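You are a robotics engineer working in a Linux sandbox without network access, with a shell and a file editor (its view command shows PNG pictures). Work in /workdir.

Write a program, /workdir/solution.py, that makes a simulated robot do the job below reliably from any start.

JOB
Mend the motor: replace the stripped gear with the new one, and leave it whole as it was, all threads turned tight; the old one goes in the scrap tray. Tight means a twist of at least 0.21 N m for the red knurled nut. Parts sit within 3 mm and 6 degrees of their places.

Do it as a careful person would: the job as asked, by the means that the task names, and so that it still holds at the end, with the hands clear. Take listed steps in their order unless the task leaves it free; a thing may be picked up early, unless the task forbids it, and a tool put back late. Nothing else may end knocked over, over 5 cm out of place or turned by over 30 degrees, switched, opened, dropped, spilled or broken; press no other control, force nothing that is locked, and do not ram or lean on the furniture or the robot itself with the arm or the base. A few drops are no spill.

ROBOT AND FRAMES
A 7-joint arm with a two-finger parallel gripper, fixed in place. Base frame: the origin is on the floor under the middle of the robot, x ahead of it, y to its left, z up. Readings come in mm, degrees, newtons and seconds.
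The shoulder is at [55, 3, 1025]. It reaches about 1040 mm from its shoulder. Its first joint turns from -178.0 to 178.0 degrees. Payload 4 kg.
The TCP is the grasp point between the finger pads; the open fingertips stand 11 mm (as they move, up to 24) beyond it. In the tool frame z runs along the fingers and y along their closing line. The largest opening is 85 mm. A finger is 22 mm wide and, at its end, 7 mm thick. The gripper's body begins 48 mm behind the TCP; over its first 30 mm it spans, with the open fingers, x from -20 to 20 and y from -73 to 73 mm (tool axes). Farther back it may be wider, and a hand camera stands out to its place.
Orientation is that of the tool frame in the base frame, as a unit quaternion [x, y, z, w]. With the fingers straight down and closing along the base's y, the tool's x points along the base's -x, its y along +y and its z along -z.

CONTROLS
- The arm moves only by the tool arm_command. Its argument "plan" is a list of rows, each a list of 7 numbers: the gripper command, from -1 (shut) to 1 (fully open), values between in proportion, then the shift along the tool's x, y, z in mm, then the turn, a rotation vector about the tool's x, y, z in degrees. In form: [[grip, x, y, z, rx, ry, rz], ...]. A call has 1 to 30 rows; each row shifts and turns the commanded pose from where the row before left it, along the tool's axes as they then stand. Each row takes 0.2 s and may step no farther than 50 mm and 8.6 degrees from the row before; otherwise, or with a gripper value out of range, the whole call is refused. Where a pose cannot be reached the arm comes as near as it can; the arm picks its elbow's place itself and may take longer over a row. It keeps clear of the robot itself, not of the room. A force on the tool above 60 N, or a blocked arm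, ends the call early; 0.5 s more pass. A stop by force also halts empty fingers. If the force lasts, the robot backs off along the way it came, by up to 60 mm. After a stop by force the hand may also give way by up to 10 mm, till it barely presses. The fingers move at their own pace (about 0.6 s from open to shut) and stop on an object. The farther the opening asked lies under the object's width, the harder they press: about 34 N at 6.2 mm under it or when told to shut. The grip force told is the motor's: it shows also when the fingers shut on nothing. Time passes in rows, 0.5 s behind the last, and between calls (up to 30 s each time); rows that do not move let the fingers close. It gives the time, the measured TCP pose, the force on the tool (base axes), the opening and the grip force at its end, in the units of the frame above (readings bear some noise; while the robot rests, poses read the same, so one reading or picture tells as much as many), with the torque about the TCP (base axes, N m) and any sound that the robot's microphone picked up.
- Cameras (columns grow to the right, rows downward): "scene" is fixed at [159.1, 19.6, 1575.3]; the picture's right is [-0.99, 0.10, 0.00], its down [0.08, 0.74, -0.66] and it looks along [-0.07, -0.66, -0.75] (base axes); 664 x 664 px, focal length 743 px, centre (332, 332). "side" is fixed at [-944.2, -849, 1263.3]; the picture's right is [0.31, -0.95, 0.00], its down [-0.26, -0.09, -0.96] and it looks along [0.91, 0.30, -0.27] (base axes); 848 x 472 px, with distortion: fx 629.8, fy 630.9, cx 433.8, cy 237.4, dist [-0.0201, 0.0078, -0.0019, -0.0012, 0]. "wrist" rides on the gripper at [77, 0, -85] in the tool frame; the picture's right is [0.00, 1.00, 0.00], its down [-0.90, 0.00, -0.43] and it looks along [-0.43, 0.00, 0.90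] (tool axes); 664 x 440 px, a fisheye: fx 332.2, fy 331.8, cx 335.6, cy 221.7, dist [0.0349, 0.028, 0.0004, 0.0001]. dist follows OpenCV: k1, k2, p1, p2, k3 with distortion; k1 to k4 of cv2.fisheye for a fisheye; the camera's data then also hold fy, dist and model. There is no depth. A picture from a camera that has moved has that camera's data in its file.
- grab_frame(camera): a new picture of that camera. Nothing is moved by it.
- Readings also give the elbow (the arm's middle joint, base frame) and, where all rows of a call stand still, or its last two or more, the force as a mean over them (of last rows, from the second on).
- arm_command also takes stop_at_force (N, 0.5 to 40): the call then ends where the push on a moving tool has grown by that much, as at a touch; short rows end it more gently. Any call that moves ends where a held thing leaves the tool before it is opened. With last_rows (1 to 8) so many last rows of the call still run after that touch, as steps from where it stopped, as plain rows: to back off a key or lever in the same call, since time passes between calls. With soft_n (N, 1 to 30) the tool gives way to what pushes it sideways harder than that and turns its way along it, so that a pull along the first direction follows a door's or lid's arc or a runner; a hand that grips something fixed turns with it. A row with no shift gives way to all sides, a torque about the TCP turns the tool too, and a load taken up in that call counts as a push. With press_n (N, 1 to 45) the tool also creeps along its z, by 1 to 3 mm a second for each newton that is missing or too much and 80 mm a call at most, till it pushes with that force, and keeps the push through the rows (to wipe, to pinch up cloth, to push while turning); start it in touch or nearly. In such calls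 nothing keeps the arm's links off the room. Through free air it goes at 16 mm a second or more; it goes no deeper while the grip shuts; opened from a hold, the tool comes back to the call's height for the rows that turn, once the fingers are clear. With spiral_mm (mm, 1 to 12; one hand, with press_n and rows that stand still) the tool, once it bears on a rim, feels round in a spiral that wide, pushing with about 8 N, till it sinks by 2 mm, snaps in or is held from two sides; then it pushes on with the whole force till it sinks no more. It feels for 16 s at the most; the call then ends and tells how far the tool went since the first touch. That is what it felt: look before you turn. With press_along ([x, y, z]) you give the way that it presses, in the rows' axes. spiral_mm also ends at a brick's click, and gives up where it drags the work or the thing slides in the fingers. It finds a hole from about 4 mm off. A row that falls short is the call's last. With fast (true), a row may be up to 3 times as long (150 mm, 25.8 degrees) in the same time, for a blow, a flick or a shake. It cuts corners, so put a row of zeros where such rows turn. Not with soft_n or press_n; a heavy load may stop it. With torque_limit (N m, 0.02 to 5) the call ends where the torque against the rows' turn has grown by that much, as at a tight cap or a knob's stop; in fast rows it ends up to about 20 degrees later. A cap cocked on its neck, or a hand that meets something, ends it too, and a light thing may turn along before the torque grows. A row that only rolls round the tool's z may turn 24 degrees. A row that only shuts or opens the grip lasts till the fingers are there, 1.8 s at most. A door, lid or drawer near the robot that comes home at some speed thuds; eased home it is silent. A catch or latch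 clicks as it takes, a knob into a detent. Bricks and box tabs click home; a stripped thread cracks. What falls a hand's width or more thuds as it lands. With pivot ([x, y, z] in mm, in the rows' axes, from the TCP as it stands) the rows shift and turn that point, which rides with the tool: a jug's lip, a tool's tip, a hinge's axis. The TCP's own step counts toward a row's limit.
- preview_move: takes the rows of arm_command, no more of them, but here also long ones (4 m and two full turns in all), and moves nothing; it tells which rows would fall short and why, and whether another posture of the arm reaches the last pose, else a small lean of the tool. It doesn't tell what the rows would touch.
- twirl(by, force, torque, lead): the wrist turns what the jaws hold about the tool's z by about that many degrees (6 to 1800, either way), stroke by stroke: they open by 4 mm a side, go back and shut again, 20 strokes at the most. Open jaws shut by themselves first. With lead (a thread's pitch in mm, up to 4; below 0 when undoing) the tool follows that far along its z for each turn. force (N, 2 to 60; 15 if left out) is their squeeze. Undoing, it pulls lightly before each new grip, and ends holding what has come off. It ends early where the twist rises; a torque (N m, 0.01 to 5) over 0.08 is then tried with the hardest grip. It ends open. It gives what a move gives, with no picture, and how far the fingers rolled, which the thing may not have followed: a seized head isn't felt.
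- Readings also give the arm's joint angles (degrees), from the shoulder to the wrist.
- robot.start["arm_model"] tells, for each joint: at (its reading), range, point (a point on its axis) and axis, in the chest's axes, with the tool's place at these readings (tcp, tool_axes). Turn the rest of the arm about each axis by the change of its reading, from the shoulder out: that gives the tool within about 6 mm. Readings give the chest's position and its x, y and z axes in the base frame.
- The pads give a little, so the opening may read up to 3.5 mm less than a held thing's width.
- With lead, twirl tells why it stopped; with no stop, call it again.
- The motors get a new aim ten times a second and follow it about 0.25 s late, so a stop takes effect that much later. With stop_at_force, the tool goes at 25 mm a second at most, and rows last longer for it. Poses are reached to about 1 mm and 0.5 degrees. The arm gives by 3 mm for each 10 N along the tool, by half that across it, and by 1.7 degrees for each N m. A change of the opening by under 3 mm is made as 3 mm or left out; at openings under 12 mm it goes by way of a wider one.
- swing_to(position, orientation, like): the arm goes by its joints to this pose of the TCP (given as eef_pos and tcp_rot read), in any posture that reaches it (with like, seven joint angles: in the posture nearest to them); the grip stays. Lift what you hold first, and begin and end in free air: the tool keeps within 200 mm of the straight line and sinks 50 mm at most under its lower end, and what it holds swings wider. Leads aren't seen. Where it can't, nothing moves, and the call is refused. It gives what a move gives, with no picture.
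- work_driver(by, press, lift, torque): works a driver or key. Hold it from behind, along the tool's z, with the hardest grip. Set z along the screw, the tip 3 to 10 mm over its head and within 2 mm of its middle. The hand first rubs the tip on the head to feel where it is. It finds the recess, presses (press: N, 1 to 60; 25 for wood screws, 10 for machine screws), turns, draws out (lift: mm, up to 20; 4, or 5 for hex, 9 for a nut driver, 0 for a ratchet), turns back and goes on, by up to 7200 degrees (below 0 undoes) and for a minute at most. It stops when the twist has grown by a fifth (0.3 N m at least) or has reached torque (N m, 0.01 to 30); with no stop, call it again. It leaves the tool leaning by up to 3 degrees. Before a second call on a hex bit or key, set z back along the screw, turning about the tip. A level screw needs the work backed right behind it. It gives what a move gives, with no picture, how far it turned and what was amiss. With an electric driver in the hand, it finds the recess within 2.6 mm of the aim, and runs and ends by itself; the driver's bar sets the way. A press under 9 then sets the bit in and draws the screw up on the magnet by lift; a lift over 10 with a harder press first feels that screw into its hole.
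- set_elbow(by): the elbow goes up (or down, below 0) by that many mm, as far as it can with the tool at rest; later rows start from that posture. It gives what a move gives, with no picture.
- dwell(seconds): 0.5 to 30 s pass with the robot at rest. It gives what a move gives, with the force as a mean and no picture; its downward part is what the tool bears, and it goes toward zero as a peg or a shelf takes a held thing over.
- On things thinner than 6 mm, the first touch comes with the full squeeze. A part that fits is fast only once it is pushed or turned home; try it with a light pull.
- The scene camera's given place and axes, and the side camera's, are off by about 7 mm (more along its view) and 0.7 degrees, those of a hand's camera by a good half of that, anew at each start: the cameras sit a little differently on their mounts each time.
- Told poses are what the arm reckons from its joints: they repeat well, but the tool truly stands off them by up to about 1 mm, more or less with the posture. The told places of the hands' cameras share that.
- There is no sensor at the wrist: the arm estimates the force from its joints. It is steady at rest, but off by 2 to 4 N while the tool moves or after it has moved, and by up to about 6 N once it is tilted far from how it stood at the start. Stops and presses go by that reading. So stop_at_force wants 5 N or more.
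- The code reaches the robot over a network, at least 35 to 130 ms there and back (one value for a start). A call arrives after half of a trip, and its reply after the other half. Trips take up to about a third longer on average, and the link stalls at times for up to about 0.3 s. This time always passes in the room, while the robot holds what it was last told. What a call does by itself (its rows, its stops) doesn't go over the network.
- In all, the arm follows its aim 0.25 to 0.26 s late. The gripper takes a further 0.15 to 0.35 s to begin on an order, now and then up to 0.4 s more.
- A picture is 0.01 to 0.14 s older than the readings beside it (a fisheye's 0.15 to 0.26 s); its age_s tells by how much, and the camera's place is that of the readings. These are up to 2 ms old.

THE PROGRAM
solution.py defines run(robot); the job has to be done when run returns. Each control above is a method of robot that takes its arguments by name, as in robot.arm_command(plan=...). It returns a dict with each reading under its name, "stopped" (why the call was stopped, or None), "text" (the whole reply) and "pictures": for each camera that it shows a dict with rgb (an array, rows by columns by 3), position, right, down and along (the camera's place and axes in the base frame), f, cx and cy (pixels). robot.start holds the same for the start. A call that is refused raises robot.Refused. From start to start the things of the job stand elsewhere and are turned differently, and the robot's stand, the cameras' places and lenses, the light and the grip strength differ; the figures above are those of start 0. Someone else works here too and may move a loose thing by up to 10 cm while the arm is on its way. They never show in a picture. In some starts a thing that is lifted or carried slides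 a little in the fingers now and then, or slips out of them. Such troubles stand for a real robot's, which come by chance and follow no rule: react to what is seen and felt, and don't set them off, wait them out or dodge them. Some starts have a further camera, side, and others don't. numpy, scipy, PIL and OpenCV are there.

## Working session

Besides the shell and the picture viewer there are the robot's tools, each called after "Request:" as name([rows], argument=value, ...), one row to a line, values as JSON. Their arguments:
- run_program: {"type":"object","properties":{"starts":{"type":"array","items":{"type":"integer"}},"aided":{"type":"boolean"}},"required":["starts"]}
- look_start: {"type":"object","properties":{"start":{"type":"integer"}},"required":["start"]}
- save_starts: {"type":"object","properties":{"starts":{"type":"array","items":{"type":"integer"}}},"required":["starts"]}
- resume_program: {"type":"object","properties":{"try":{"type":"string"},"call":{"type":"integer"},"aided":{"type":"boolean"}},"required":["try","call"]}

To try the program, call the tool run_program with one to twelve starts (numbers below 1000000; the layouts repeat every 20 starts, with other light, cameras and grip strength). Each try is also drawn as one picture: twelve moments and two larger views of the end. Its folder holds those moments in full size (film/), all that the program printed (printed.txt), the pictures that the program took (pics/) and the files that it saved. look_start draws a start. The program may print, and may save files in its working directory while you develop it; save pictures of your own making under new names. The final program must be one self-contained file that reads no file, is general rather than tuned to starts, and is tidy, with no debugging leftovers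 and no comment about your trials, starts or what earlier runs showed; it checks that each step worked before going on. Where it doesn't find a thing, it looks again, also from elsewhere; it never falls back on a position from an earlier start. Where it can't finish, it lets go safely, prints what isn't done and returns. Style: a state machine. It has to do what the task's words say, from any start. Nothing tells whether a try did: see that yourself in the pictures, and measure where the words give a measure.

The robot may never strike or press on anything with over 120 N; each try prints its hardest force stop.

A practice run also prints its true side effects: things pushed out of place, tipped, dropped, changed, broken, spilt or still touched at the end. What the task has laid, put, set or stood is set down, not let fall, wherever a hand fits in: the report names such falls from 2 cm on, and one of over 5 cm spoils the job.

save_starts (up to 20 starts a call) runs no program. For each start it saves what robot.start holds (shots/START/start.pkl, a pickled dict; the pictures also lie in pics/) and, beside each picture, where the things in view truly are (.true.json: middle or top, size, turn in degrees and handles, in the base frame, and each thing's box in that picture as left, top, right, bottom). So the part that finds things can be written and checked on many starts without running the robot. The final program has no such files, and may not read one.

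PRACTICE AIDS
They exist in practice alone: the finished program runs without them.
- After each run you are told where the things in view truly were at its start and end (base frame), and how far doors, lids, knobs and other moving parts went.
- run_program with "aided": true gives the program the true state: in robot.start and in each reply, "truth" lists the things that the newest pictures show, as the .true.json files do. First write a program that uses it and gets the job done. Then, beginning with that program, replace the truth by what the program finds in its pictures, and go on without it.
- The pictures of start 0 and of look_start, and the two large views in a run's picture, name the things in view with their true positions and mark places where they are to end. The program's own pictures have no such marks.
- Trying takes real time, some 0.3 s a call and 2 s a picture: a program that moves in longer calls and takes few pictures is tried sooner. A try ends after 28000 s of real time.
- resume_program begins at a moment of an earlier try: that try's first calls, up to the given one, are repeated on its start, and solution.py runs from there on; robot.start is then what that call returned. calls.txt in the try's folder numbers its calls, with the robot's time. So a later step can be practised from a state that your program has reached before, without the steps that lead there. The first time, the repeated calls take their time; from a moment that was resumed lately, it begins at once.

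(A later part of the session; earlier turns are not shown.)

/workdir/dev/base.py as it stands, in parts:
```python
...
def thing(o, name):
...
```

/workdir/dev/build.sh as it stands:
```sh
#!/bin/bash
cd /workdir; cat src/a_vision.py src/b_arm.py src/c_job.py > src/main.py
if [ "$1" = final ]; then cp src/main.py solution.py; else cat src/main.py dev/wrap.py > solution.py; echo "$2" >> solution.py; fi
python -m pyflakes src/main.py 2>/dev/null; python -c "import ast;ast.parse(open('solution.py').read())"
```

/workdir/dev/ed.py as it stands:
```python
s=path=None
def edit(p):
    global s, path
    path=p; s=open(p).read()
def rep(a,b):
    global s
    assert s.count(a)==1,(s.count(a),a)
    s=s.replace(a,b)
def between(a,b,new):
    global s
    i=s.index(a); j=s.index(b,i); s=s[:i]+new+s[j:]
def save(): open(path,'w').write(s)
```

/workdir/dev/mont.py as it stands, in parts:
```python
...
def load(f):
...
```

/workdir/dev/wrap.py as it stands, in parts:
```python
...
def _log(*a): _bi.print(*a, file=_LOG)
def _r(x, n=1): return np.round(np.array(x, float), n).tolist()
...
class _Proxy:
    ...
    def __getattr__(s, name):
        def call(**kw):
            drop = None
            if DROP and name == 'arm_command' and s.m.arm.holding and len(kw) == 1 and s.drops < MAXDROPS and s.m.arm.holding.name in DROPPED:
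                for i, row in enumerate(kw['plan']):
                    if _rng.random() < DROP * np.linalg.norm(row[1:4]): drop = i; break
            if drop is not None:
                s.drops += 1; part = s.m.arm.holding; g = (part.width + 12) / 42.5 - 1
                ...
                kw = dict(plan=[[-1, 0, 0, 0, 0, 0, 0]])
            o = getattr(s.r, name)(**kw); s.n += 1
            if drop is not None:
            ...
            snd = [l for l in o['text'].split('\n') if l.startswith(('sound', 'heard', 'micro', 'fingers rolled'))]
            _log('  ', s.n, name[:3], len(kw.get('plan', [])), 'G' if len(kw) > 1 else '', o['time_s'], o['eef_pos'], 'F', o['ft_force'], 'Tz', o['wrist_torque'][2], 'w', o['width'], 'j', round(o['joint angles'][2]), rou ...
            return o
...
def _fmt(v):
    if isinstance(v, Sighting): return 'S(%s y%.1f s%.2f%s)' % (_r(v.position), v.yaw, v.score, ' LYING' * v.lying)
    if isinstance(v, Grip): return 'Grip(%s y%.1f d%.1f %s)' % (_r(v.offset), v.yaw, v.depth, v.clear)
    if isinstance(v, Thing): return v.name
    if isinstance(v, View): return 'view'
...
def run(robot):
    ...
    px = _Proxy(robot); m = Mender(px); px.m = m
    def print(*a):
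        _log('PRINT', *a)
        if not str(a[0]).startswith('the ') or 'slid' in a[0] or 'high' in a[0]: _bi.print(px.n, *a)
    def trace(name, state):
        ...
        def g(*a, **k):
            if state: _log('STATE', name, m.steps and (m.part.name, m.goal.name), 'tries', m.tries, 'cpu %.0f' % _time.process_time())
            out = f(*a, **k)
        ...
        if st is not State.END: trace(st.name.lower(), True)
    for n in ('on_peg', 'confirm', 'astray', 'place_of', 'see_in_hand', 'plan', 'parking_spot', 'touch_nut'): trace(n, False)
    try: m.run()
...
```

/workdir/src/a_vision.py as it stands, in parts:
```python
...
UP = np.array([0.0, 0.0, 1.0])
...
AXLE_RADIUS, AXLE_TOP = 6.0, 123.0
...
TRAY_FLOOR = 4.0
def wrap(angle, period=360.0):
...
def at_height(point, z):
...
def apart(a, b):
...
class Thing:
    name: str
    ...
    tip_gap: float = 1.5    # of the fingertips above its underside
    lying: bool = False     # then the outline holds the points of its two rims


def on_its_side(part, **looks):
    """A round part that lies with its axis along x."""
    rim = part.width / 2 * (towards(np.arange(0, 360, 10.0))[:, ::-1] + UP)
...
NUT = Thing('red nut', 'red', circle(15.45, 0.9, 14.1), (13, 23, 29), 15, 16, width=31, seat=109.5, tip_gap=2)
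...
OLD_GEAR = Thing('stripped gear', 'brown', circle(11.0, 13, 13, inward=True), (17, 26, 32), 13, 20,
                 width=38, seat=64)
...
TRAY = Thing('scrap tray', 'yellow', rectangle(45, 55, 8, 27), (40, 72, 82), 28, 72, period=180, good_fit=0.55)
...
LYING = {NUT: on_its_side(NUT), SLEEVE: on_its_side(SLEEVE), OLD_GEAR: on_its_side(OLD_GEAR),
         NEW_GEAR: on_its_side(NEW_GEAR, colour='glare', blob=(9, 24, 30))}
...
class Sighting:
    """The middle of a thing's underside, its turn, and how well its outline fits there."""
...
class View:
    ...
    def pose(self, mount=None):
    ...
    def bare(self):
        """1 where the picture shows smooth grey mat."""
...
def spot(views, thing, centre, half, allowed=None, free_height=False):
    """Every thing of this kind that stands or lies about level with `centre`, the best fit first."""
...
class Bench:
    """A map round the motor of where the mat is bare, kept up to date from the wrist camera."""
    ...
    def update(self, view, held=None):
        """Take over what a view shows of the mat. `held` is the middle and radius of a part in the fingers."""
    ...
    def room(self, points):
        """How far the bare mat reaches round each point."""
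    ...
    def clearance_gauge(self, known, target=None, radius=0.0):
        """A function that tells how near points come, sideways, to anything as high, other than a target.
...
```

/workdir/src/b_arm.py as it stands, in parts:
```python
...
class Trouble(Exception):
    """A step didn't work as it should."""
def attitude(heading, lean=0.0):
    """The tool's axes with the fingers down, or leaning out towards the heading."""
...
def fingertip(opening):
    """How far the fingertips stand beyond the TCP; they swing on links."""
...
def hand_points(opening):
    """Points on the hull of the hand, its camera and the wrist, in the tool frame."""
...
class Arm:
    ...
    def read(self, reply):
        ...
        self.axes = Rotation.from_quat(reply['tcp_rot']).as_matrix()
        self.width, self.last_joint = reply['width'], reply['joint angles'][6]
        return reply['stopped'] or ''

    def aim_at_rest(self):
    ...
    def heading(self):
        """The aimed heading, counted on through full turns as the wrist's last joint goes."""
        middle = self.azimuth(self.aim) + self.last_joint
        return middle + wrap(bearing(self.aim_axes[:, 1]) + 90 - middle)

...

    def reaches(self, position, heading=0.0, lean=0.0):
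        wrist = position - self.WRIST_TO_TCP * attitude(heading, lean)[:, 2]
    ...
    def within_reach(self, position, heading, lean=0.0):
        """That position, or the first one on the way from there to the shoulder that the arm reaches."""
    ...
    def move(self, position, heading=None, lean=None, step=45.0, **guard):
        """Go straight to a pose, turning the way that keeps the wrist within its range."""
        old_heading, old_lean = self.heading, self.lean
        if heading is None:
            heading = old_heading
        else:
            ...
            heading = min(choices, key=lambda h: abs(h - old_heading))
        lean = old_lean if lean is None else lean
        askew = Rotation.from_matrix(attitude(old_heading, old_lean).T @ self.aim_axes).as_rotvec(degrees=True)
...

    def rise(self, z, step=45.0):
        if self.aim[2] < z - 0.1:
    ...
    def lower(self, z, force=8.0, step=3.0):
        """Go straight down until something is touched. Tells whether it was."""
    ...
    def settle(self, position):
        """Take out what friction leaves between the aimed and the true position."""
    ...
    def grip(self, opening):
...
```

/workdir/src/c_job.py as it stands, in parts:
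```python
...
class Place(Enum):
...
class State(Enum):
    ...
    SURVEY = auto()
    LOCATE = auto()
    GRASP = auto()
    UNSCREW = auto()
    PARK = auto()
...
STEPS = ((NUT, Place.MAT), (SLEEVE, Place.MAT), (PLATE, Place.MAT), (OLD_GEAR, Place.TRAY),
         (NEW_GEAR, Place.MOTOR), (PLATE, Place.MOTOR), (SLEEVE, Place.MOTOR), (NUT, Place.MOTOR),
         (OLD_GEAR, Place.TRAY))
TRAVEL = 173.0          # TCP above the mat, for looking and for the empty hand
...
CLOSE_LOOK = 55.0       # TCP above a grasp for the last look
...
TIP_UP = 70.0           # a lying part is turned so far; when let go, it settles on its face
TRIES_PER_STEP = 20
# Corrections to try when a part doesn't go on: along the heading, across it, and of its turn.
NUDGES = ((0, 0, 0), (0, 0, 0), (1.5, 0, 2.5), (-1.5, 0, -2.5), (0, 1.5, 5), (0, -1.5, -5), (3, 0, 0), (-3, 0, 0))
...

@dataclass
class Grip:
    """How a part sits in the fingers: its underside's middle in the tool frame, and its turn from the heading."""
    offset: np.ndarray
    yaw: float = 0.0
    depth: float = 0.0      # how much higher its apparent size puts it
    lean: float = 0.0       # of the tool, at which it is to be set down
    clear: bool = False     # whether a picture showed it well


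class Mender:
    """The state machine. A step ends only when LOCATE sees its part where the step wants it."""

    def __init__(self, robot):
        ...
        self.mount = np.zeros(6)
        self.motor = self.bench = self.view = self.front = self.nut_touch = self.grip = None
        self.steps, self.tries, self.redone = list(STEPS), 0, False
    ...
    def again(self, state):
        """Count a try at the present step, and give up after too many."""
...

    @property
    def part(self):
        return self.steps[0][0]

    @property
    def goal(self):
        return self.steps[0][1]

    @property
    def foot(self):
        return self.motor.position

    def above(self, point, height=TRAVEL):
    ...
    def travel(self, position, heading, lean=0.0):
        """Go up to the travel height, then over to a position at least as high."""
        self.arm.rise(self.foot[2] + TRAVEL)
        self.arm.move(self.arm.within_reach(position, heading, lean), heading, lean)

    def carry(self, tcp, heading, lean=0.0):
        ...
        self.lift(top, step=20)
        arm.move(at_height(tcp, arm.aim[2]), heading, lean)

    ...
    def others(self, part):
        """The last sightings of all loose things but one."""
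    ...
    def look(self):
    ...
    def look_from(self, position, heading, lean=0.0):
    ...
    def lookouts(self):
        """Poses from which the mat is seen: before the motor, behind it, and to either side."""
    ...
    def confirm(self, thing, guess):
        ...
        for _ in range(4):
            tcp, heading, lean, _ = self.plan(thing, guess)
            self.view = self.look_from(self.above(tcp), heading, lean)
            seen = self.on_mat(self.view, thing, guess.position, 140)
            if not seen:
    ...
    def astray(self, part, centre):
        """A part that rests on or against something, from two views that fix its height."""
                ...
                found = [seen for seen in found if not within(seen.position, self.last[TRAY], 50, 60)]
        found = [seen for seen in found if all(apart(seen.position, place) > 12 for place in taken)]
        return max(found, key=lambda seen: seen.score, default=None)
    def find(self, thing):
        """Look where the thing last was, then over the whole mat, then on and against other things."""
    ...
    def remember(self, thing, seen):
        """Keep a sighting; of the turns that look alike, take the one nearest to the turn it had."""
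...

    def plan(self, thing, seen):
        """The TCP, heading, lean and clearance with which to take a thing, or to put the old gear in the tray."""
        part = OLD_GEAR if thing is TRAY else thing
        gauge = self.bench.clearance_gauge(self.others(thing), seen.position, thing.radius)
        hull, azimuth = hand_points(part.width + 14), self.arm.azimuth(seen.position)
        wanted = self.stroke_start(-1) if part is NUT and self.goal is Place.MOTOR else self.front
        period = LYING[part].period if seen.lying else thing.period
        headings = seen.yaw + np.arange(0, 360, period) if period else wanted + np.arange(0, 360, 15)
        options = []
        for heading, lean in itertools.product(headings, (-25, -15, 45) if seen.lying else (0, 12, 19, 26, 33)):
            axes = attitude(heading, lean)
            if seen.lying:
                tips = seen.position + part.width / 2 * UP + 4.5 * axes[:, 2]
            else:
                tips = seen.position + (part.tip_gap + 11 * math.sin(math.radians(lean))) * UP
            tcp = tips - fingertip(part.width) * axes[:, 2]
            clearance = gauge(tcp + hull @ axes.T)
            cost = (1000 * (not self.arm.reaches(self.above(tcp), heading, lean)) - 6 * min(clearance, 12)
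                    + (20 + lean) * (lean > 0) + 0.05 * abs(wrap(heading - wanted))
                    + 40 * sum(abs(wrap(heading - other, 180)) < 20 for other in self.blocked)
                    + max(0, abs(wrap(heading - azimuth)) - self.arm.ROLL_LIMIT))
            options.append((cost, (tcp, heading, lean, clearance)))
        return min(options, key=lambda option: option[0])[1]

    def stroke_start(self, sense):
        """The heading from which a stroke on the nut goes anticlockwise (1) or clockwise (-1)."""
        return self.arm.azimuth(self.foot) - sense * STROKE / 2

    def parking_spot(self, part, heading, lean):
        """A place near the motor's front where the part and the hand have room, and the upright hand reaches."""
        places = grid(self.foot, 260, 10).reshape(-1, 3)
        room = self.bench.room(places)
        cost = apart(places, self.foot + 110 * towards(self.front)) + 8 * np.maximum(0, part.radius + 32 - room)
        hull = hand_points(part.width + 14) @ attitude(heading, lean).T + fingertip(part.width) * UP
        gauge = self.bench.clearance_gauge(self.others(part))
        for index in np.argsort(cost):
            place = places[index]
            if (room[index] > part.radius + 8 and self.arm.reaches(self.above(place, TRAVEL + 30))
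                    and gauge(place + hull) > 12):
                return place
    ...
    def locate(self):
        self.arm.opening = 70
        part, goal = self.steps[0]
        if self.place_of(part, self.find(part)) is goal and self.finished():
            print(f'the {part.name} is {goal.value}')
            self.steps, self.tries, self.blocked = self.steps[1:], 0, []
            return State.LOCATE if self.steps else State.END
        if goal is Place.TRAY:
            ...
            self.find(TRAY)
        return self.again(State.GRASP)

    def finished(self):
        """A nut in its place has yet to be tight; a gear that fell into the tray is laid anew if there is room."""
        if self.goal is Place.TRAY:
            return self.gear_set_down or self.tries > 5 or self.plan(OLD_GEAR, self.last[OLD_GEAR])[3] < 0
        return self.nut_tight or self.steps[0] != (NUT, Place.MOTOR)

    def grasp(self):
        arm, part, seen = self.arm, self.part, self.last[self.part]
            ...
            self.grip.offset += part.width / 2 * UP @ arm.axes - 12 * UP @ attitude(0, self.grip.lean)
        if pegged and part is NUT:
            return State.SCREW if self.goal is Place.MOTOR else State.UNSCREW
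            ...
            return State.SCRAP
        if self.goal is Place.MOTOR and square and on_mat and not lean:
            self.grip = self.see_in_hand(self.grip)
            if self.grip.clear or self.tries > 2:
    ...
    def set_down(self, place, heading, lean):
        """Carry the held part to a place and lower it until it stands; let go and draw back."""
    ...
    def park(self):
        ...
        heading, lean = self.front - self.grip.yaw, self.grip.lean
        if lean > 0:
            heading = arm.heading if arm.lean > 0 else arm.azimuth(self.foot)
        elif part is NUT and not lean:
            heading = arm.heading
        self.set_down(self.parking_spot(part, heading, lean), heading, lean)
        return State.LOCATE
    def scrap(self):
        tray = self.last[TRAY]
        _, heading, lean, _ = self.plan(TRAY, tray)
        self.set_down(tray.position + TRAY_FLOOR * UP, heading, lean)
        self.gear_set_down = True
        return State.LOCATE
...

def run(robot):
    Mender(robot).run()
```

```bash
cd /workdir; cp -r src versions/src_v2; PYTHONPATH=dev python - <<'E'
from ed import *
edit('src/a_vision.py')
rep("""    lying: bool = False


def within(""", """    lying: bool = False
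    askew: bool = False     # it may rest on or against something


def within(""")
save()

edit('src/b_arm.py')
rep("""        self.width, self.last_joint = reply['width'], reply['joint angles'][6]
""", """        self.width, self.joints = reply['width'], reply['joint angles']
""")
rep("self.azimuth(self.aim) + self.last_joint", "self.azimuth(self.aim) + self.joints[6]")
rep("""    def reaches(self""", """    @property
    def tangled(self):
        \"\"\"Whether the elbow has wandered far to the side, or the wrist has flipped.\"\"\"
        return abs(self.joints[2]) > 60 or abs(self.joints[4]) > 90 or self.joints[5] < 0

    def unwound(self, heading, position):
        \"\"\"Of the headings that are whole turns apart, the nearest within the wrist's range at that position.\"\"\"
        choices = [h for h in heading + 360.0 * np.arange(-3, 4)
                   if abs(h - self.azimuth(position)) < self.ROLL_LIMIT + 20]
        return min(choices, key=lambda h: abs(h - self.heading))

    def reaches(self""")
between("        if heading is None:\n            heading = old_heading", "        lean = old_lean if", """        heading = old_heading if heading is None else self.unwound(heading, position)
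""")
rep("""    def rise(self""", """    def cross(self, position, heading, lean):
        \"\"\"Go over to a pose. For a wide turn the tool stands upright, as a leaning one swings the wrist far.\"\"\"
        if abs(self.unwound(heading, position) - self.heading) > 45:
            if abs(self.lean) > 5:
                self.move(self.within_reach(self.aim, 0.0), lean=0.0)
            if lean:
                self.move(self.within_reach(position, 0.0), heading, 0.0)
        self.move(position, heading, lean)

    def swing(self, position):
        \"\"\"Go by the joints to a position in free air, with the elbow up and the wrist amid its range.\"\"\"
        azimuth = self.azimuth(position)
        self.read(self.robot.swing_to(position=position.tolist(), like=[azimuth, 30, 0, 70, 0, 80, 0],
                                      orientation=Rotation.from_matrix(attitude(azimuth)).as_quat().tolist()))
        self.aim_at_rest()

    def rise(self""")
save()

edit('src/c_job.py')
rep("""    LOCATE = auto()
""", """    LOCATE = auto()
    APPROACH = auto()
""")
rep("""TRIES_PER_STEP = 20
""", """LEANS = (0, 12, 19, 26, 33, -12, -20)       # of the hand, for reach or for room
RIGHTING_LEANS = (-25, -15, 45)
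TRIES_PER_STEP = 20
""")
rep("""@dataclass
class Grip:""", """@dataclass
class Way:
    \"\"\"The pose in which a part is taken, and how near the hand then comes to other things.\"\"\"
    tcp: np.ndarray
    heading: float
    lean: float = 0.0
    clearance: float = 0.0
    righting: bool = False  # whether a lying part can be stood up from this grip


@dataclass
class Grip:""")
rep("self.nut_touch = self.grip = None", "self.nut_touch = self.way = self.grip = None")
rep("        self.arm.move(self.arm.within_reach(position, heading, lean), heading, lean)", "        self.arm.cross(self.arm.within_reach(position, heading, lean), heading, lean)")
rep("        arm.move(at_height(tcp, arm.aim[2]), heading, lean)", "        arm.cross(at_height(tcp, arm.aim[2]), heading, lean)")
rep("""            tcp, heading, lean, _ = self.plan(thing, guess)
            self.view = self.look_from(self.above(tcp), heading, lean)
""", """            way = self.plan(thing, guess)
            self.view = self.look_from(self.above(way.tcp), way.heading, way.lean)
""")
rep("""        found = [seen for seen in found if all(""", """        found = [replace(seen, askew=True) for seen in found if all(""")
between("    def plan(self, thing, seen):", "    def stroke_start", '''    def plan(self, thing, seen):
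        """The best way to take a loose thing, or to put the old gear in the tray."""
        part = OLD_GEAR if thing is TRAY else thing
        gauge = self.bench.clearance_gauge(self.others(thing), seen.position, thing.radius)
        hull, azimuth = hand_points(part.width + 14), self.arm.azimuth(seen.position)
        wanted = self.stroke_start(-1) if part is NUT and self.goal is Place.MOTOR else self.front

        def way(heading, lean, righting=False):
            axes = attitude(heading, lean)
            if righting:
                tips = seen.position + part.width / 2 * UP + 4.5 * axes[:, 2]
            else:
                tips = seen.position + (part.tip_gap + 11 * abs(axes[2, 0])) * UP
            tcp = tips - fingertip(part.width) * axes[:, 2]
            return Way(tcp, heading, lean, gauge(tcp + hull @ axes.T), righting)

        def cost(way):
            return (1000 * (not self.arm.reaches(self.above(way.tcp), way.heading, way.lean))
                    + max(0, abs(wrap(way.heading - azimuth)) - self.arm.ROLL_LIMIT)
                    + 40 * sum(abs(wrap(way.heading - other, 180)) < 20 for other in self.blocked)
                    - 6 * min(way.clearance, 12) + 0.05 * abs(wrap(way.heading - wanted))
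                    + (max(way.lean, 0) if way.righting else 70 * seen.lying + (20 + abs(way.lean)) * bool(way.lean)))

        headings = seen.yaw + np.arange(0, 360, thing.period) if thing.period else wanted + np.arange(0, 360, 15)
        ways = [way(heading, lean) for heading in headings for lean in LEANS]
        if seen.lying:
            ways += [way(seen.yaw + turn, lean, True) for turn in (0, 180) for lean in RIGHTING_LEANS]
        return min(ways, key=cost)

    def plan_on_peg(self, part, seen):
        tip_gap = -1.5 if part is OLD_GEAR else part.tip_gap
        heading = self.front + (wrap(seen.yaw - self.front, part.period) if part.period else 0)
        if part is NUT:
            heading = self.stroke_start(-1 if self.goal is Place.MOTOR else 1)
        return Way(seen.position + (tip_gap + fingertip(part.width)) * UP, heading)

''')
rep("""        self.arm.opening = 70
        part, goal = self.steps[0]
""", """        part, goal = self.steps[0]
        if self.arm.tangled:
            self.untangle()
        self.arm.opening = 70
""")
rep("""        return self.again(State.GRASP)

    def finished""", """        return self.again(State.APPROACH)

    def untangle(self):
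        position = self.lookouts()[0][0]
        self.arm.rise(position[2])
        self.arm.swing(position)

    def finished""")
rep("self.last[OLD_GEAR])[3] < 0", "self.last[OLD_GEAR]).clearance < 0")
between("    def grasp(self):", "        if pegged and part is NUT:", '''    def approach(self):
        """Go above the part. At one on the mat, take a last look from close by."""
        arm, part, seen = self.arm, self.part, self.last[self.part]
        pegged, seat = self.pegged(part, seen), self.seat(part).position
        if pegged and seen.position[2] < seat[2] + 3.5:
            seen.position = seat
        way = self.way = self.plan_on_peg(part, seen) if pegged else self.plan(part, seen)
        arm.opening = part.width + (11 if pegged else 14)
        self.travel(self.above(way.tcp), way.heading, way.lean)
        if seen.askew or seen.position[2] > self.foot[2] + TRAY_FLOOR + 1:
            return State.GRASP
        arm.move(way.tcp + CLOSE_LOOK * UP)
        closer = [s for s in spot([self.look()], part, seen.position, 60) if apart(s.position, seen.position) < 12]
        if not closer:
            self.remember(part, self.astray(part, seen.position) or replace(self.find(part), askew=True))
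            return self.again(State.APPROACH)
        self.remember(part, closer[0])
        turn = wrap(closer[0].yaw - seen.yaw, 180 if way.righting else part.period or math.inf)
        turn = turn if way.righting or part.period else 0.0
        if closer[0].lying != seen.lying or abs(turn) > 15:
            return self.again(State.APPROACH)
        way.tcp, way.heading = way.tcp + closer[0].position - seen.position, way.heading + turn
        arm.move(way.tcp + 25 * UP, way.heading)
        return State.GRASP

    def grasp(self):
        """Take the part. Only a plain, square grip will do for putting it in its place; else it is parked first."""
        arm, part, seen, way = self.arm, self.part, self.last[self.part], self.way
        pegged = self.pegged(part, seen)
        short = arm.position[2] - way.tcp[2] if arm.lower(way.tcp[2], force=12, step=5) else 0.0
        if short > part.height - part.tip_gap - 4.5:
            self.blocked.append(way.heading)
            raise Trouble(f'the fingers were stopped above the {part.name}')
        arm.settle(way.tcp + (short + 1.5) * (short > 1) * UP)
        arm.grip(0)
        if arm.width < 2 * AXLE_RADIUS + 0.5:
            raise Trouble(f'the fingers missed the {part.name}')
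        square = abs(arm.width - part.width) < 3 and short < 3 and not seen.lying
        yaw = wrap(seen.yaw - way.heading) if part.period else 0.0
        self.grip = Grip((seen.position - arm.position) @ arm.axes, yaw, lean=way.lean)
        if way.righting:
            self.grip.lean -= math.copysign(TIP_UP, way.lean)
            self.grip.offset += part.width / 2 * UP @ arm.axes - 12 * UP @ attitude(0, self.grip.lean)
''')
rep("""        if self.goal is Place.MOTOR and square and on_mat and not lean:
""", """        if self.goal is Place.MOTOR and square and not (pegged or seen.askew or way.lean):
""")
rep("""        turn = wrap(closer[0].yaw - seen.yaw, 180 if way.righting else part.period or math.inf)
        turn = turn if way.righting or part.period else 0.0
""", """        period = 180 if way.righting else part.period
        turn = wrap(closer[0].yaw - seen.yaw, period) if period else 0.0
""")
between("        if lean > 0:\n            heading = arm.heading if", "        self.set_down(self.parking_spot", """        if lean > max(LEANS):
            outward = arm.azimuth(self.foot)
            heading = outward + math.copysign(80, arm.heading - outward)
        elif lean > 0 or part is NUT and not lean:
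            heading = arm.heading
""")
rep("""        _, heading, lean, _ = self.plan(TRAY, tray)
        self.set_down(tray.position + TRAY_FLOOR * UP, heading, lean)
""", """        way = self.plan(TRAY, tray)
        self.set_down(tray.position + TRAY_FLOOR * UP, way.heading, way.lean)
""")
save()
edit('dev/wrap.py')
rep("'slid' in a[0] or 'high' in a[0]", "'slid' in str(a[0]) or 'high' in str(a[0])")
rep("    if isinstance(v, Thing)", "    if isinstance(v, Way): return 'Way(%s h%.0f l%.0f c%.0f%s)' % (_r(v.tcp), v.heading, v.lean, v.clearance, ' RIGHT' * v.righting)\n    if isinstance(v, Thing)")
rep("round(o['joint angles'][2]), round", "round(o['joint angles'][2]), round(o['joint angles'][4]), round(o['joint angles'][5]), round")
rep("' LYING' * v.lying)", "' LYING' * v.lying + ' ASKEW' * v.askew)")
rep("'touch_nut'):", "'touch_nut', 'untangle'):")
save()
E
grep -n itertools src/*.py; dev/build.sh dev "DROP = 0"; sed -n '/def scrap/,/def install/p' src/c_job.py
```

```text
src/a_vision.py:6:import itertools
src/main.py:6:import itertools
src/main.py:925:        for heading, lean in itertools.product(headings, (-25, -15, 45) if seen.lying else (0, 12, 19, 26, 33)):
    def scrap(self):
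        tray = self.last[TRAY]
        way = self.plan(TRAY, tray)
        self.set_down(tray.position + TRAY_FLOOR * UP, way.heading, way.lean)
        self.gear_set_down = True
        return State.LOCATE

    def install(self):
```

```bash
cd /workdir; PYTHONPATH=dev python - <<'E'
from ed import *
edit('src/a_vision.py'); rep("import itertools\n", ""); save()
edit('src/c_job.py')
rep("""            if (room[index] > part.radius + 8 and self.arm.reaches(self.above(place, TRAVEL + 30))
                    and gauge(place + hull) > 12):""", """            if (room[index] > part.radius + 8 and self.arm.reaches(self.above(place, TRAVEL + 30))
                    and self.arm.reaches(self.above(place), heading, lean) and gauge(place + hull) > 12):""")
save()
edit('dev/wrap.py')
rep("            if state: _log('STATE'", "            if name == 'locate': _dump(m, px.n)\n            if state: _log('STATE'")
rep("def run(robot):", """RESUME = None
_KEYS = 'mount motor front nut_touch tries blocked turn_to_go nut_tight gear_set_down redone'.split()
def _dump(m, n):
    d = {k: getattr(m, k) for k in _KEYS}; d['motor'] = vars(m.motor)
    d.update(left=len(m.steps), last={k.name: vars(v) for k, v in m.last.items()}, bare=np.packbits(m.bench.bare), once=np.packbits(m.bench.once_mat), arm={k: getattr(m.arm, k) for k in ('aim', 'aim_axes', 'opening')}, n=n)
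    _pk.dump(d, open('s%03d.pkl' % n, 'wb'))
def _restore(m, px, path):
    d = _pk.load(open(path, 'rb')); things = {t.name: t for t in _NAMES}
    for k in _KEYS: setattr(m, k, d[k])
    m.motor = Sighting(**d['motor']); m.bench = Bench(m.motor); m.steps = list(STEPS)[-d['left']:]; m.tries = 0
    shape = m.bench.bare.shape
    m.bench.bare, m.bench.once_mat = (np.unpackbits(d[k])[:shape[0] * shape[1]].reshape(shape).astype(bool) for k in ('bare', 'once'))
    m.last = {things[k]: Sighting(**v) for k, v in d['last'].items()}
    vars(m.arm).update(d['arm']); px.n = d['n']; m.find_motor = lambda: State.LOCATE
def run(robot):""")
rep("    def print(*a):", "    if RESUME: _restore(m, px, RESUME)\n    def print(*a):")
save()
E
dev/build.sh dev "DROP = 1 / 300"
```

```text
(no output)
```

Request:
run_program(starts=[11,12,13,14,15,16,17,18], aided=true)

```text
start 11: the program ran to its end; ended at 1256 s after 767 calls; force stops 0; side effects: hub worn was dropped, not set down; picture: runs/015_start11/film.png
truly, at the start (base frame, mm): new gear middle [341.0, -722.0, 748.0], turned 115.0 degrees; gear middle [277.0, -639.0, 812.0], turned -135.0 degrees; gear middle [315.0, -601.0, 812.0], turned -135.0 degrees; black retaining plate middle [279.0, -603.0, 828.0], turned -135.0 degrees; brass axle sleeve middle [285.0, -609.0, 844.0], turned -135.0 degrees; red knurled nut middle [285.0, -609.0, 859.0], turned -135.0 degrees; stripped gear middle [263.0, -587.0, 812.0], turned -135.0 degrees; scrap tray top [412.0, -510.0, 746.0], turned -135.0 degrees
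truly, at the end (base frame, mm): new gear middle [263.0, -587.0, 812.0], turned 112.0 degrees; gear middle [277.0, -639.0, 812.0], turned -135.0 degrees; gear middle [315.0, -601.0, 812.0], turned -135.0 degrees; black retaining plate middle [280.0, -604.0, 828.0], turned -135.0 degrees; brass axle sleeve middle [285.0, -609.0, 844.0], turned 9.0 degrees; red knurled nut middle [285.0, -609.0, 859.0], turned 76.0 degrees; stripped gear middle [429.0, -480.0, 766.0], turned -105.0 degrees; scrap tray top [414.0, -508.0, 746.0], turned -138.0 degrees; scrap tray middle [414.0, -508.0, 756.0], turned -138.0 degrees; red lead plug middle [529.0, -426.0, 748.0], turned -135.0 degrees; red rig lead middle [464.0, -310.0, 745.0]; red lead plug middle [580.0, -375.0, 748.0], turned -135.0 degrees; yellow lead plug middle [625.0, -331.0, 748.0], turned -135.0 degrees; leaflet middle [482.0, -802.0, 875.0], turned -131.0 degrees; yellow rig lead middle [560.0, -215.0, 745.0]; yellow lead plug middle [676.0, -280.0, 748.0], turned -135.0 degrees
95 UNSCREW: the held thing left the tool (injected)
119 PARK: the brass sleeve slipped out of the fingers
167 SCRAP: the stripped gear slipped out of the fingers
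196 SCRAP: the stripped gear slipped out of the fingers
262 GRASP: the fingers were stopped above the stripped gear
323 GRASP: the fingers were stopped above the stripped gear
385 GRASP: the fingers were stopped above the stripped gear
406 PARK: the new gear slipped out of the fingers
696 GRASP: the fingers missed the stripped gear
746 LOCATE: the stripped gear is nowhere to be seen
767 The motor is mended: new gear in, nut tight, stripped gear in the scrap tray.

start 12: the program ran to its end; ended at 650 s after 410 calls; force stops 0; side effects: none; picture: runs/015_start12/film.png
truly, at the start (base frame, mm): new gear middle [86.0, -463.0, 748.0], turned 146.0 degrees; gear middle [277.0, -427.0, 812.0], turned -135.0 degrees; gear middle [315.0, -389.0, 812.0], turned -135.0 degrees; black retaining plate middle [279.0, -391.0, 828.0], turned -135.0 degrees; brass axle sleeve middle [285.0, -397.0, 844.0], turned -135.0 degrees; red knurled nut middle [285.0, -397.0, 859.0], turned -135.0 degrees; stripped gear middle [263.0, -375.0, 812.0], turned -135.0 degrees; scrap tray top [412.0, -298.0, 746.0], turned -135.0 degrees; scrap tray middle [412.0, -298.0, 756.0], turned -135.0 degrees; leaflet middle [482.0, -596.0, 875.0], turned -136.0 degrees; red lead plug middle [529.0, -214.0, 748.0], turned -135.0 degrees; red rig lead middle [464.0, -98.0, 745.0]
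truly, at the end (base frame, mm): new gear middle [263.0, -375.0, 812.0], turned -124.0 degrees; gear middle [277.0, -427.0, 812.0], turned -135.0 degrees; gear middle [315.0, -389.0, 812.0], turned -135.0 degrees; black retaining plate middle [280.0, -392.0, 828.0], turned -135.0 degrees; brass axle sleeve middle [285.0, -397.0, 844.0], turned -179.0 degrees; red knurled nut middle [285.0, -397.0, 859.0], turned 100.0 degrees; stripped gear middle [416.0, -296.0, 752.0], turned -100.0 degrees; scrap tray top [412.0, -298.0, 746.0], turned -135.0 degrees; scrap tray middle [412.0, -298.0, 756.0], turned -135.0 degrees; red lead plug middle [529.0, -214.0, 748.0], turned -135.0 degrees; red rig lead middle [464.0, -98.0, 745.0]; red lead plug middle [580.0, -163.0, 748.0], turned -135.0 degrees; leaflet middle [482.0, -596.0, 875.0], turned -136.0 degrees; yellow lead plug middle [625.0, -119.0, 748.0], turned -135.0 degrees; yellow rig lead middle [560.0, -2.0, 745.0]; yellow lead plug middle [676.0, -68.0, 748.0], turned -135.0 degrees
96 PARK: the red nut slipped out of the fingers
117 GRASP: the brass sleeve slipped out of the fingers
128 PARK: the brass sleeve slipped out of the fingers
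146 GRASP: the retaining plate slipped out of the fingers
158 PARK: the retaining plate slipped out of the fingers
176 GRASP: the stripped gear slipped out of the fingers
410 The motor is mended: new gear in, nut tight, stripped gear in the scrap tray.

start 13: the program ran to its end; ended at 402 s after 273 calls; force stops 0; side effects: hub nut on the floor; picture: runs/015_start13/film.png
truly, at the start (base frame, mm): new gear middle [129.0, -604.0, 748.0], turned 125.0 degrees; gear middle [241.0, -533.0, 812.0], turned -135.0 degrees; gear middle [279.0, -495.0, 812.0], turned -135.0 degrees; black retaining plate middle [244.0, -497.0, 828.0], turned -135.0 degrees; brass axle sleeve middle [250.0, -503.0, 844.0], turned -135.0 degrees; red knurled nut middle [250.0, -503.0, 859.0], turned -135.0 degrees; stripped gear middle [228.0, -481.0, 812.0], turned -135.0 degrees; scrap tray top [135.0, -438.0, 746.0], turned -122.0 degrees; scrap tray middle [135.0, -438.0, 756.0], turned -122.0 degrees; green driver board middle [26.0, -702.0, 761.0], turned -45.0 degrees
truly, at the end (base frame, mm): new gear middle [129.0, -604.0, 748.0], turned 125.0 degrees; gear middle [241.0, -533.0, 812.0], turned -135.0 degrees; gear middle [279.0, -495.0, 812.0], turned -135.0 degrees; black retaining plate middle [244.0, -497.0, 828.0], turned -135.0 degrees; brass axle sleeve middle [249.0, -503.0, 844.0], turned -135.0 degrees; red knurled nut middle [1117.0, -191.0, 15.0], turned 30.0 degrees; stripped gear middle [228.0, -481.0, 812.0], turned -135.0 degrees; scrap tray top [135.0, -438.0, 746.0], turned -122.0 degrees; scrap tray middle [135.0, -438.0, 756.0], turned -122.0 degrees; leaflet middle [444.0, -689.0, 875.0], turned -127.0 degrees; green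 driver board middle [26.0, -702.0, 761.0], turned -45.0 degrees; red lead plug middle [494.0, -320.0, 748.0], turned -135.0 degrees; red rig lead middle [429.0, -204.0, 745.0]; red lead plug middle [545.0, -269.0, 748.0], turned -135.0 degrees; black interface board middle [-36.0, -764.0, 761.0], turned -45.0 degrees; board rest middle [-34.0, -766.0, 749.0], turned -135.0 degrees
93 PARK: the red nut slipped out of the fingers
131 LOCATE: the red nut is nowhere to be seen
167 LOCATE: the red nut is nowhere to be seen
203 LOCATE: the red nut is nowhere to be seen
239 LOCATE: the red nut is nowhere to be seen
273 LOCATE: the red nut is nowhere to be seen
273 NOT DONE: the red nut is not known to be on the motor and tight
273 NOT DONE: the brass sleeve is not known to be on the motor
273 NOT DONE: the retaining plate is not known to be on the motor
273 NOT DONE: the stripped gear is not known to be in the scrap tray
273 NOT DONE: the new gear is not known to be on the motor

start 14: the program ran to its end; ended at 609 s after 385 calls; force stops 0; side effects: none; picture: runs/015_start14/film.png
truly, at the start (base frame, mm): new gear middle [451.0, -393.0, 748.0], turned 165.0 degrees; gear middle [418.0, -568.0, 812.0], turned -135.0 degrees; gear middle [456.0, -530.0, 812.0], turned -135.0 degrees; black retaining plate middle [421.0, -533.0, 828.0], turned -135.0 degrees; brass axle sleeve middle [426.0, -538.0, 844.0], turned -135.0 degrees; red knurled nut middle [426.0, -538.0, 859.0], turned -135.0 degrees; stripped gear middle [404.0, -516.0, 812.0], turned -135.0 degrees; scrap tray top [554.0, -439.0, 746.0], turned -135.0 degrees; green driver board middle [203.0, -738.0, 761.0], turned -45.0 degrees
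truly, at the end (base frame, mm): new gear middle [405.0, -516.0, 812.0], turned 155.0 degrees; gear middle [418.0, -568.0, 812.0], turned -135.0 degrees; gear middle [456.0, -530.0, 812.0], turned -135.0 degrees; black retaining plate middle [421.0, -533.0, 828.0], turned -135.0 degrees; brass axle sleeve middle [427.0, -538.0, 844.0], turned -129.0 degrees; red knurled nut middle [426.0, -538.0, 859.0], turned -152.0 degrees; stripped gear middle [553.0, -439.0, 752.0], turned -136.0 degrees; scrap tray top [554.0, -439.0, 746.0], turned -135.0 degrees; scrap tray middle [554.0, -439.0, 756.0], turned -135.0 degrees; red lead plug middle [671.0, -356.0, 748.0], turned -135.0 degrees; red rig lead middle [605.0, -239.0, 745.0]; red lead plug middle [722.0, -305.0, 748.0], turned -135.0 degrees; leaflet middle [619.0, -713.0, 875.0], turned -134.0 degrees; yellow lead plug middle [766.0, -260.0, 748.0], turned -135.0 degrees; yellow rig lead middle [701.0, -144.0, 745.0]; yellow lead plug middle [817.0, -209.0, 748.0], turned -135.0 degrees
171 INSTALL: the new gear slipped out of the fingers
248 INSTALL: the brass sleeve slipped out of the fingers
311 INSTALL: the red nut slipped out of the fingers
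385 The motor is mended: new gear in, nut tight, stripped gear in the scrap tray.

start 15: the program ran to its end; ended at 679 s after 414 calls; force stops 0; side effects: none; picture: runs/015_start15/film.png
truly, at the start (base frame, mm): new gear middle [388.0, -615.0, 748.0], turned 110.0 degrees; gear middle [277.0, -568.0, 812.0], turned -135.0 degrees; gear middle [315.0, -530.0, 812.0], turned -135.0 degrees; black retaining plate middle [279.0, -533.0, 828.0], turned -135.0 degrees; brass axle sleeve middle [285.0, -538.0, 844.0], turned -135.0 degrees; red knurled nut middle [285.0, -538.0, 859.0], turned -135.0 degrees; stripped gear middle [263.0, -516.0, 812.0], turned -135.0 degrees; scrap tray top [412.0, -439.0, 746.0], turned -135.0 degrees; red rig lead middle [464.0, -239.0, 745.0]; yellow rig lead middle [560.0, -144.0, 745.0]; red lead plug middle [580.0, -305.0, 748.0], turned -135.0 degrees; red lead plug middle [529.0, -356.0, 748.0], turned -135.0 degrees; yellow lead plug middle [625.0, -260.0, 748.0], turned -135.0 degrees; scrap tray middle [412.0, -439.0, 756.0], turned -135.0 degrees
truly, at the end (base frame, mm): new gear middle [263.0, -517.0, 812.0], turned -85.0 degrees; gear middle [277.0, -568.0, 812.0], turned -135.0 degrees; gear middle [315.0, -530.0, 812.0], turned -135.0 degrees; black retaining plate middle [280.0, -533.0, 828.0], turned -135.0 degrees; brass axle sleeve middle [285.0, -539.0, 844.0], turned 80.0 degrees; red knurled nut middle [285.0, -538.0, 859.0], turned 86.0 degrees; stripped gear middle [412.0, -441.0, 752.0], turned -126.0 degrees; scrap tray top [412.0, -439.0, 746.0], turned -135.0 degrees; scrap tray middle [412.0, -439.0, 756.0], turned -135.0 degrees; red lead plug middle [529.0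, -356.0, 748.0], turned -135.0 degrees; red rig lead middle [464.0, -239.0, 745.0]; red lead plug middle [580.0, -305.0, 748.0], turned -135.0 degrees; leaflet middle [487.0, -735.0, 875.0], turned -133.0 degrees; yellow lead plug middle [625.0, -260.0, 748.0], turned -135.0 degrees; yellow rig lead middle [560.0, -144.0, 745.0]; yellow lead plug middle [676.0, -209.0, 748.0], turned -135.0 degrees
97 PARK: the red nut slipped out of the fingers
115 GRASP: the brass sleeve slipped out of the fingers
130 PARK: the brass sleeve slipped out of the fingers
148 PARK: the retaining plate slipped out of the fingers
190 PARK: the new gear slipped out of the fingers
414 The motor is mended: new gear in, nut tight, stripped gear in the scrap tray.

start 16: the program ran to its end; ended at 627 s after 405 calls; force stops 0; side effects: none; picture: runs/015_start16/film.png
truly, at the start (base frame, mm): new gear middle [262.0, -618.0, 748.0], turned -91.0 degrees; gear middle [206.0, -568.0, 812.0], turned -135.0 degrees; gear middle [244.0, -530.0, 812.0], turned -135.0 degrees; black retaining plate middle [209.0, -533.0, 828.0], turned -135.0 degrees; brass axle sleeve middle [214.0, -538.0, 844.0], turned -135.0 degrees; red knurled nut middle [214.0, -538.0, 859.0], turned -135.0 degrees; stripped gear middle [192.0, -516.0, 812.0], turned -135.0 degrees; scrap tray top [341.0, -439.0, 746.0], turned -135.0 degrees; scrap tray middle [341.0, -439.0, 756.0], turned -135.0 degrees; red rig lead middle [393.0, -239.0, 745.0]; red lead plug middle [459.0, -356.0, 748.0], turned -135.0 degrees
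truly, at the end (base frame, mm): new gear middle [192.0, -516.0, 812.0], turned 142.0 degrees; gear middle [206.0, -568.0, 812.0], turned -135.0 degrees; gear middle [244.0, -530.0, 812.0], turned -135.0 degrees; black retaining plate middle [209.0, -533.0, 828.0], turned -134.0 degrees; brass axle sleeve middle [215.0, -539.0, 844.0], turned -152.0 degrees; red knurled nut middle [214.0, -538.0, 859.0], turned 70.0 degrees; stripped gear middle [342.0, -438.0, 752.0], turned -135.0 degrees; scrap tray top [341.0, -439.0, 746.0], turned -135.0 degrees; scrap tray middle [341.0, -439.0, 756.0], turned -135.0 degrees; red lead plug middle [459.0, -356.0, 748.0], turned -135.0 degrees; red rig lead middle [393.0, -239.0, 745.0]; red lead plug middle [510.0, -305.0, 748.0], turned -135.0 degrees; leaflet middle [427.0, -736.0, 875.0], turned -135.0 degrees; yellow lead plug middle [554.0, -260.0, 748.0], turned -135.0 degrees; yellow rig lead middle [489.0, -144.0, 745.0]; yellow lead plug middle [605.0, -209.0, 748.0], turned -135.0 degrees
185 INSTALL: the new gear slipped out of the fingers
272 INSTALL: the brass sleeve slipped out of the fingers
322 INSTALL: the red nut slipped out of the fingers
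405 The motor is mended: new gear in, nut tight, stripped gear in the scrap tray.

start 17: the program ran to its end; ended at 649 s after 406 calls; force stops 0; side effects: none; picture: runs/015_start17/film.png
truly, at the start (base frame, mm): new gear middle [216.0, -731.0, 748.0], turned 125.0 degrees; gear middle [242.0, -603.0, 812.0], turned -135.0 degrees; gear middle [280.0, -565.0, 812.0], turned -135.0 degrees; black retaining plate middle [244.0, -568.0, 828.0], turned -135.0 degrees; brass axle sleeve middle [250.0, -573.0, 844.0], turned -135.0 degrees; red knurled nut middle [250.0, -573.0, 859.0], turned -135.0 degrees; stripped gear middle [228.0, -552.0, 812.0], turned -135.0 degrees; scrap tray top [377.0, -474.0, 746.0], turned -135.0 degrees; scrap tray middle [377.0, -474.0, 756.0], turned -135.0 degrees
truly, at the end (base frame, mm): new gear middle [228.0, -552.0, 812.0], turned 142.0 degrees; gear middle [242.0, -603.0, 812.0], turned -135.0 degrees; gear middle [280.0, -565.0, 812.0], turned -135.0 degrees; black retaining plate middle [245.0, -568.0, 828.0], turned -135.0 degrees; brass axle sleeve middle [250.0, -574.0, 844.0], turned -118.0 degrees; red knurled nut middle [250.0, -573.0, 859.0], turned 71.0 degrees; stripped gear middle [377.0, -474.0, 752.0], turned -135.0 degrees; scrap tray top [377.0, -474.0, 746.0], turned -135.0 degrees; scrap tray middle [377.0, -474.0, 756.0], turned -135.0 degrees; red lead plug middle [494.0, -391.0, 748.0], turned -135.0 degrees; red rig lead middle [429.0, -275.0, 745.0]; red lead plug middle [545.0, -340.0, 748.0], turned -135.0 degrees; leaflet middle [416.0, -742.0, 875.0], turned -135.0 degrees; yellow lead plug middle [590.0, -295.0, 748.0], turned -135.0 degrees; yellow rig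 lead middle [524.0, -179.0, 745.0]; yellow lead plug middle [640.0, -244.0, 748.0], turned -135.0 degrees
116 PARK: the brass sleeve slipped out of the fingers
137 GRASP: the retaining plate slipped out of the fingers
151 PARK: the retaining plate slipped out of the fingers
170 GRASP: the stripped gear slipped out of the fingers
210 PARK: the new gear slipped out of the fingers
406 The motor is mended: new gear in, nut tight, stripped gear in the scrap tray.

start 18: the program ran to its end; ended at 435 s after 287 calls; force stops 0; side effects: hub nut on the floor; picture: runs/015_start18/film.png
truly, at the start (base frame, mm): new gear middle [106.0, -709.0, 748.0], turned 142.0 degrees; gear middle [206.0, -639.0, 812.0], turned -135.0 degrees; gear middle [244.0, -601.0, 812.0], turned -135.0 degrees; black retaining plate middle [209.0, -603.0, 828.0], turned -135.0 degrees; brass axle sleeve middle [214.0, -609.0, 844.0], turned -135.0 degrees; red knurled nut middle [214.0, -609.0, 859.0], turned -135.0 degrees; stripped gear middle [192.0, -587.0, 812.0], turned -135.0 degrees; scrap tray top [342.0, -510.0, 746.0], turned -135.0 degrees
truly, at the end (base frame, mm): new gear middle [106.0, -709.0, 748.0], turned 142.0 degrees; gear middle [206.0, -639.0, 812.0], turned -135.0 degrees; gear middle [244.0, -601.0, 812.0], turned -135.0 degrees; black retaining plate middle [209.0, -603.0, 828.0], turned -135.0 degrees; brass axle sleeve middle [214.0, -609.0, 844.0], turned -135.0 degrees; red knurled nut middle [197.0, -405.0, 7.0], turned 11.0 degrees; stripped gear middle [192.0, -587.0, 812.0], turned -135.0 degrees; scrap tray top [342.0, -510.0, 746.0], turned -135.0 degrees; leaflet middle [368.0, -762.0, 875.0], turned -137.0 degrees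; scrap tray middle [342.0, -510.0, 756.0], turned -135.0 degrees; green driver board middle [-9.0, -808.0, 761.0], turned -45.0 degrees; red lead plug middle [459.0, -426.0, 748.0], turned -135.0 degrees; red rig lead middle [393.0, -310.0, 745.0]; red lead plug middle [510.0, -375.0, 748.0], turned -135.0 degrees; black interface board middle [-71.0, -870.0, 761.0], turned -45.0 degrees; board rest middle [-69.0, -873.0, 749.0], turned -135.0 degrees
96 PARK: the red nut slipped out of the fingers
136 LOCATE: the red nut is nowhere to be seen
176 LOCATE: the red nut is nowhere to be seen
210 LOCATE: the red nut is nowhere to be seen
251 LOCATE: the red nut is nowhere to be seen
287 LOCATE: the red nut is nowhere to be seen
287 NOT DONE: the red nut is not known to be on the motor and tight
287 NOT DONE: the brass sleeve is not known to be on the motor
287 NOT DONE: the retaining plate is not known to be on the motor
287 NOT DONE: the stripped gear is not known to be in the scrap tray
287 NOT DONE: the new gear is not known to be on the motor
```

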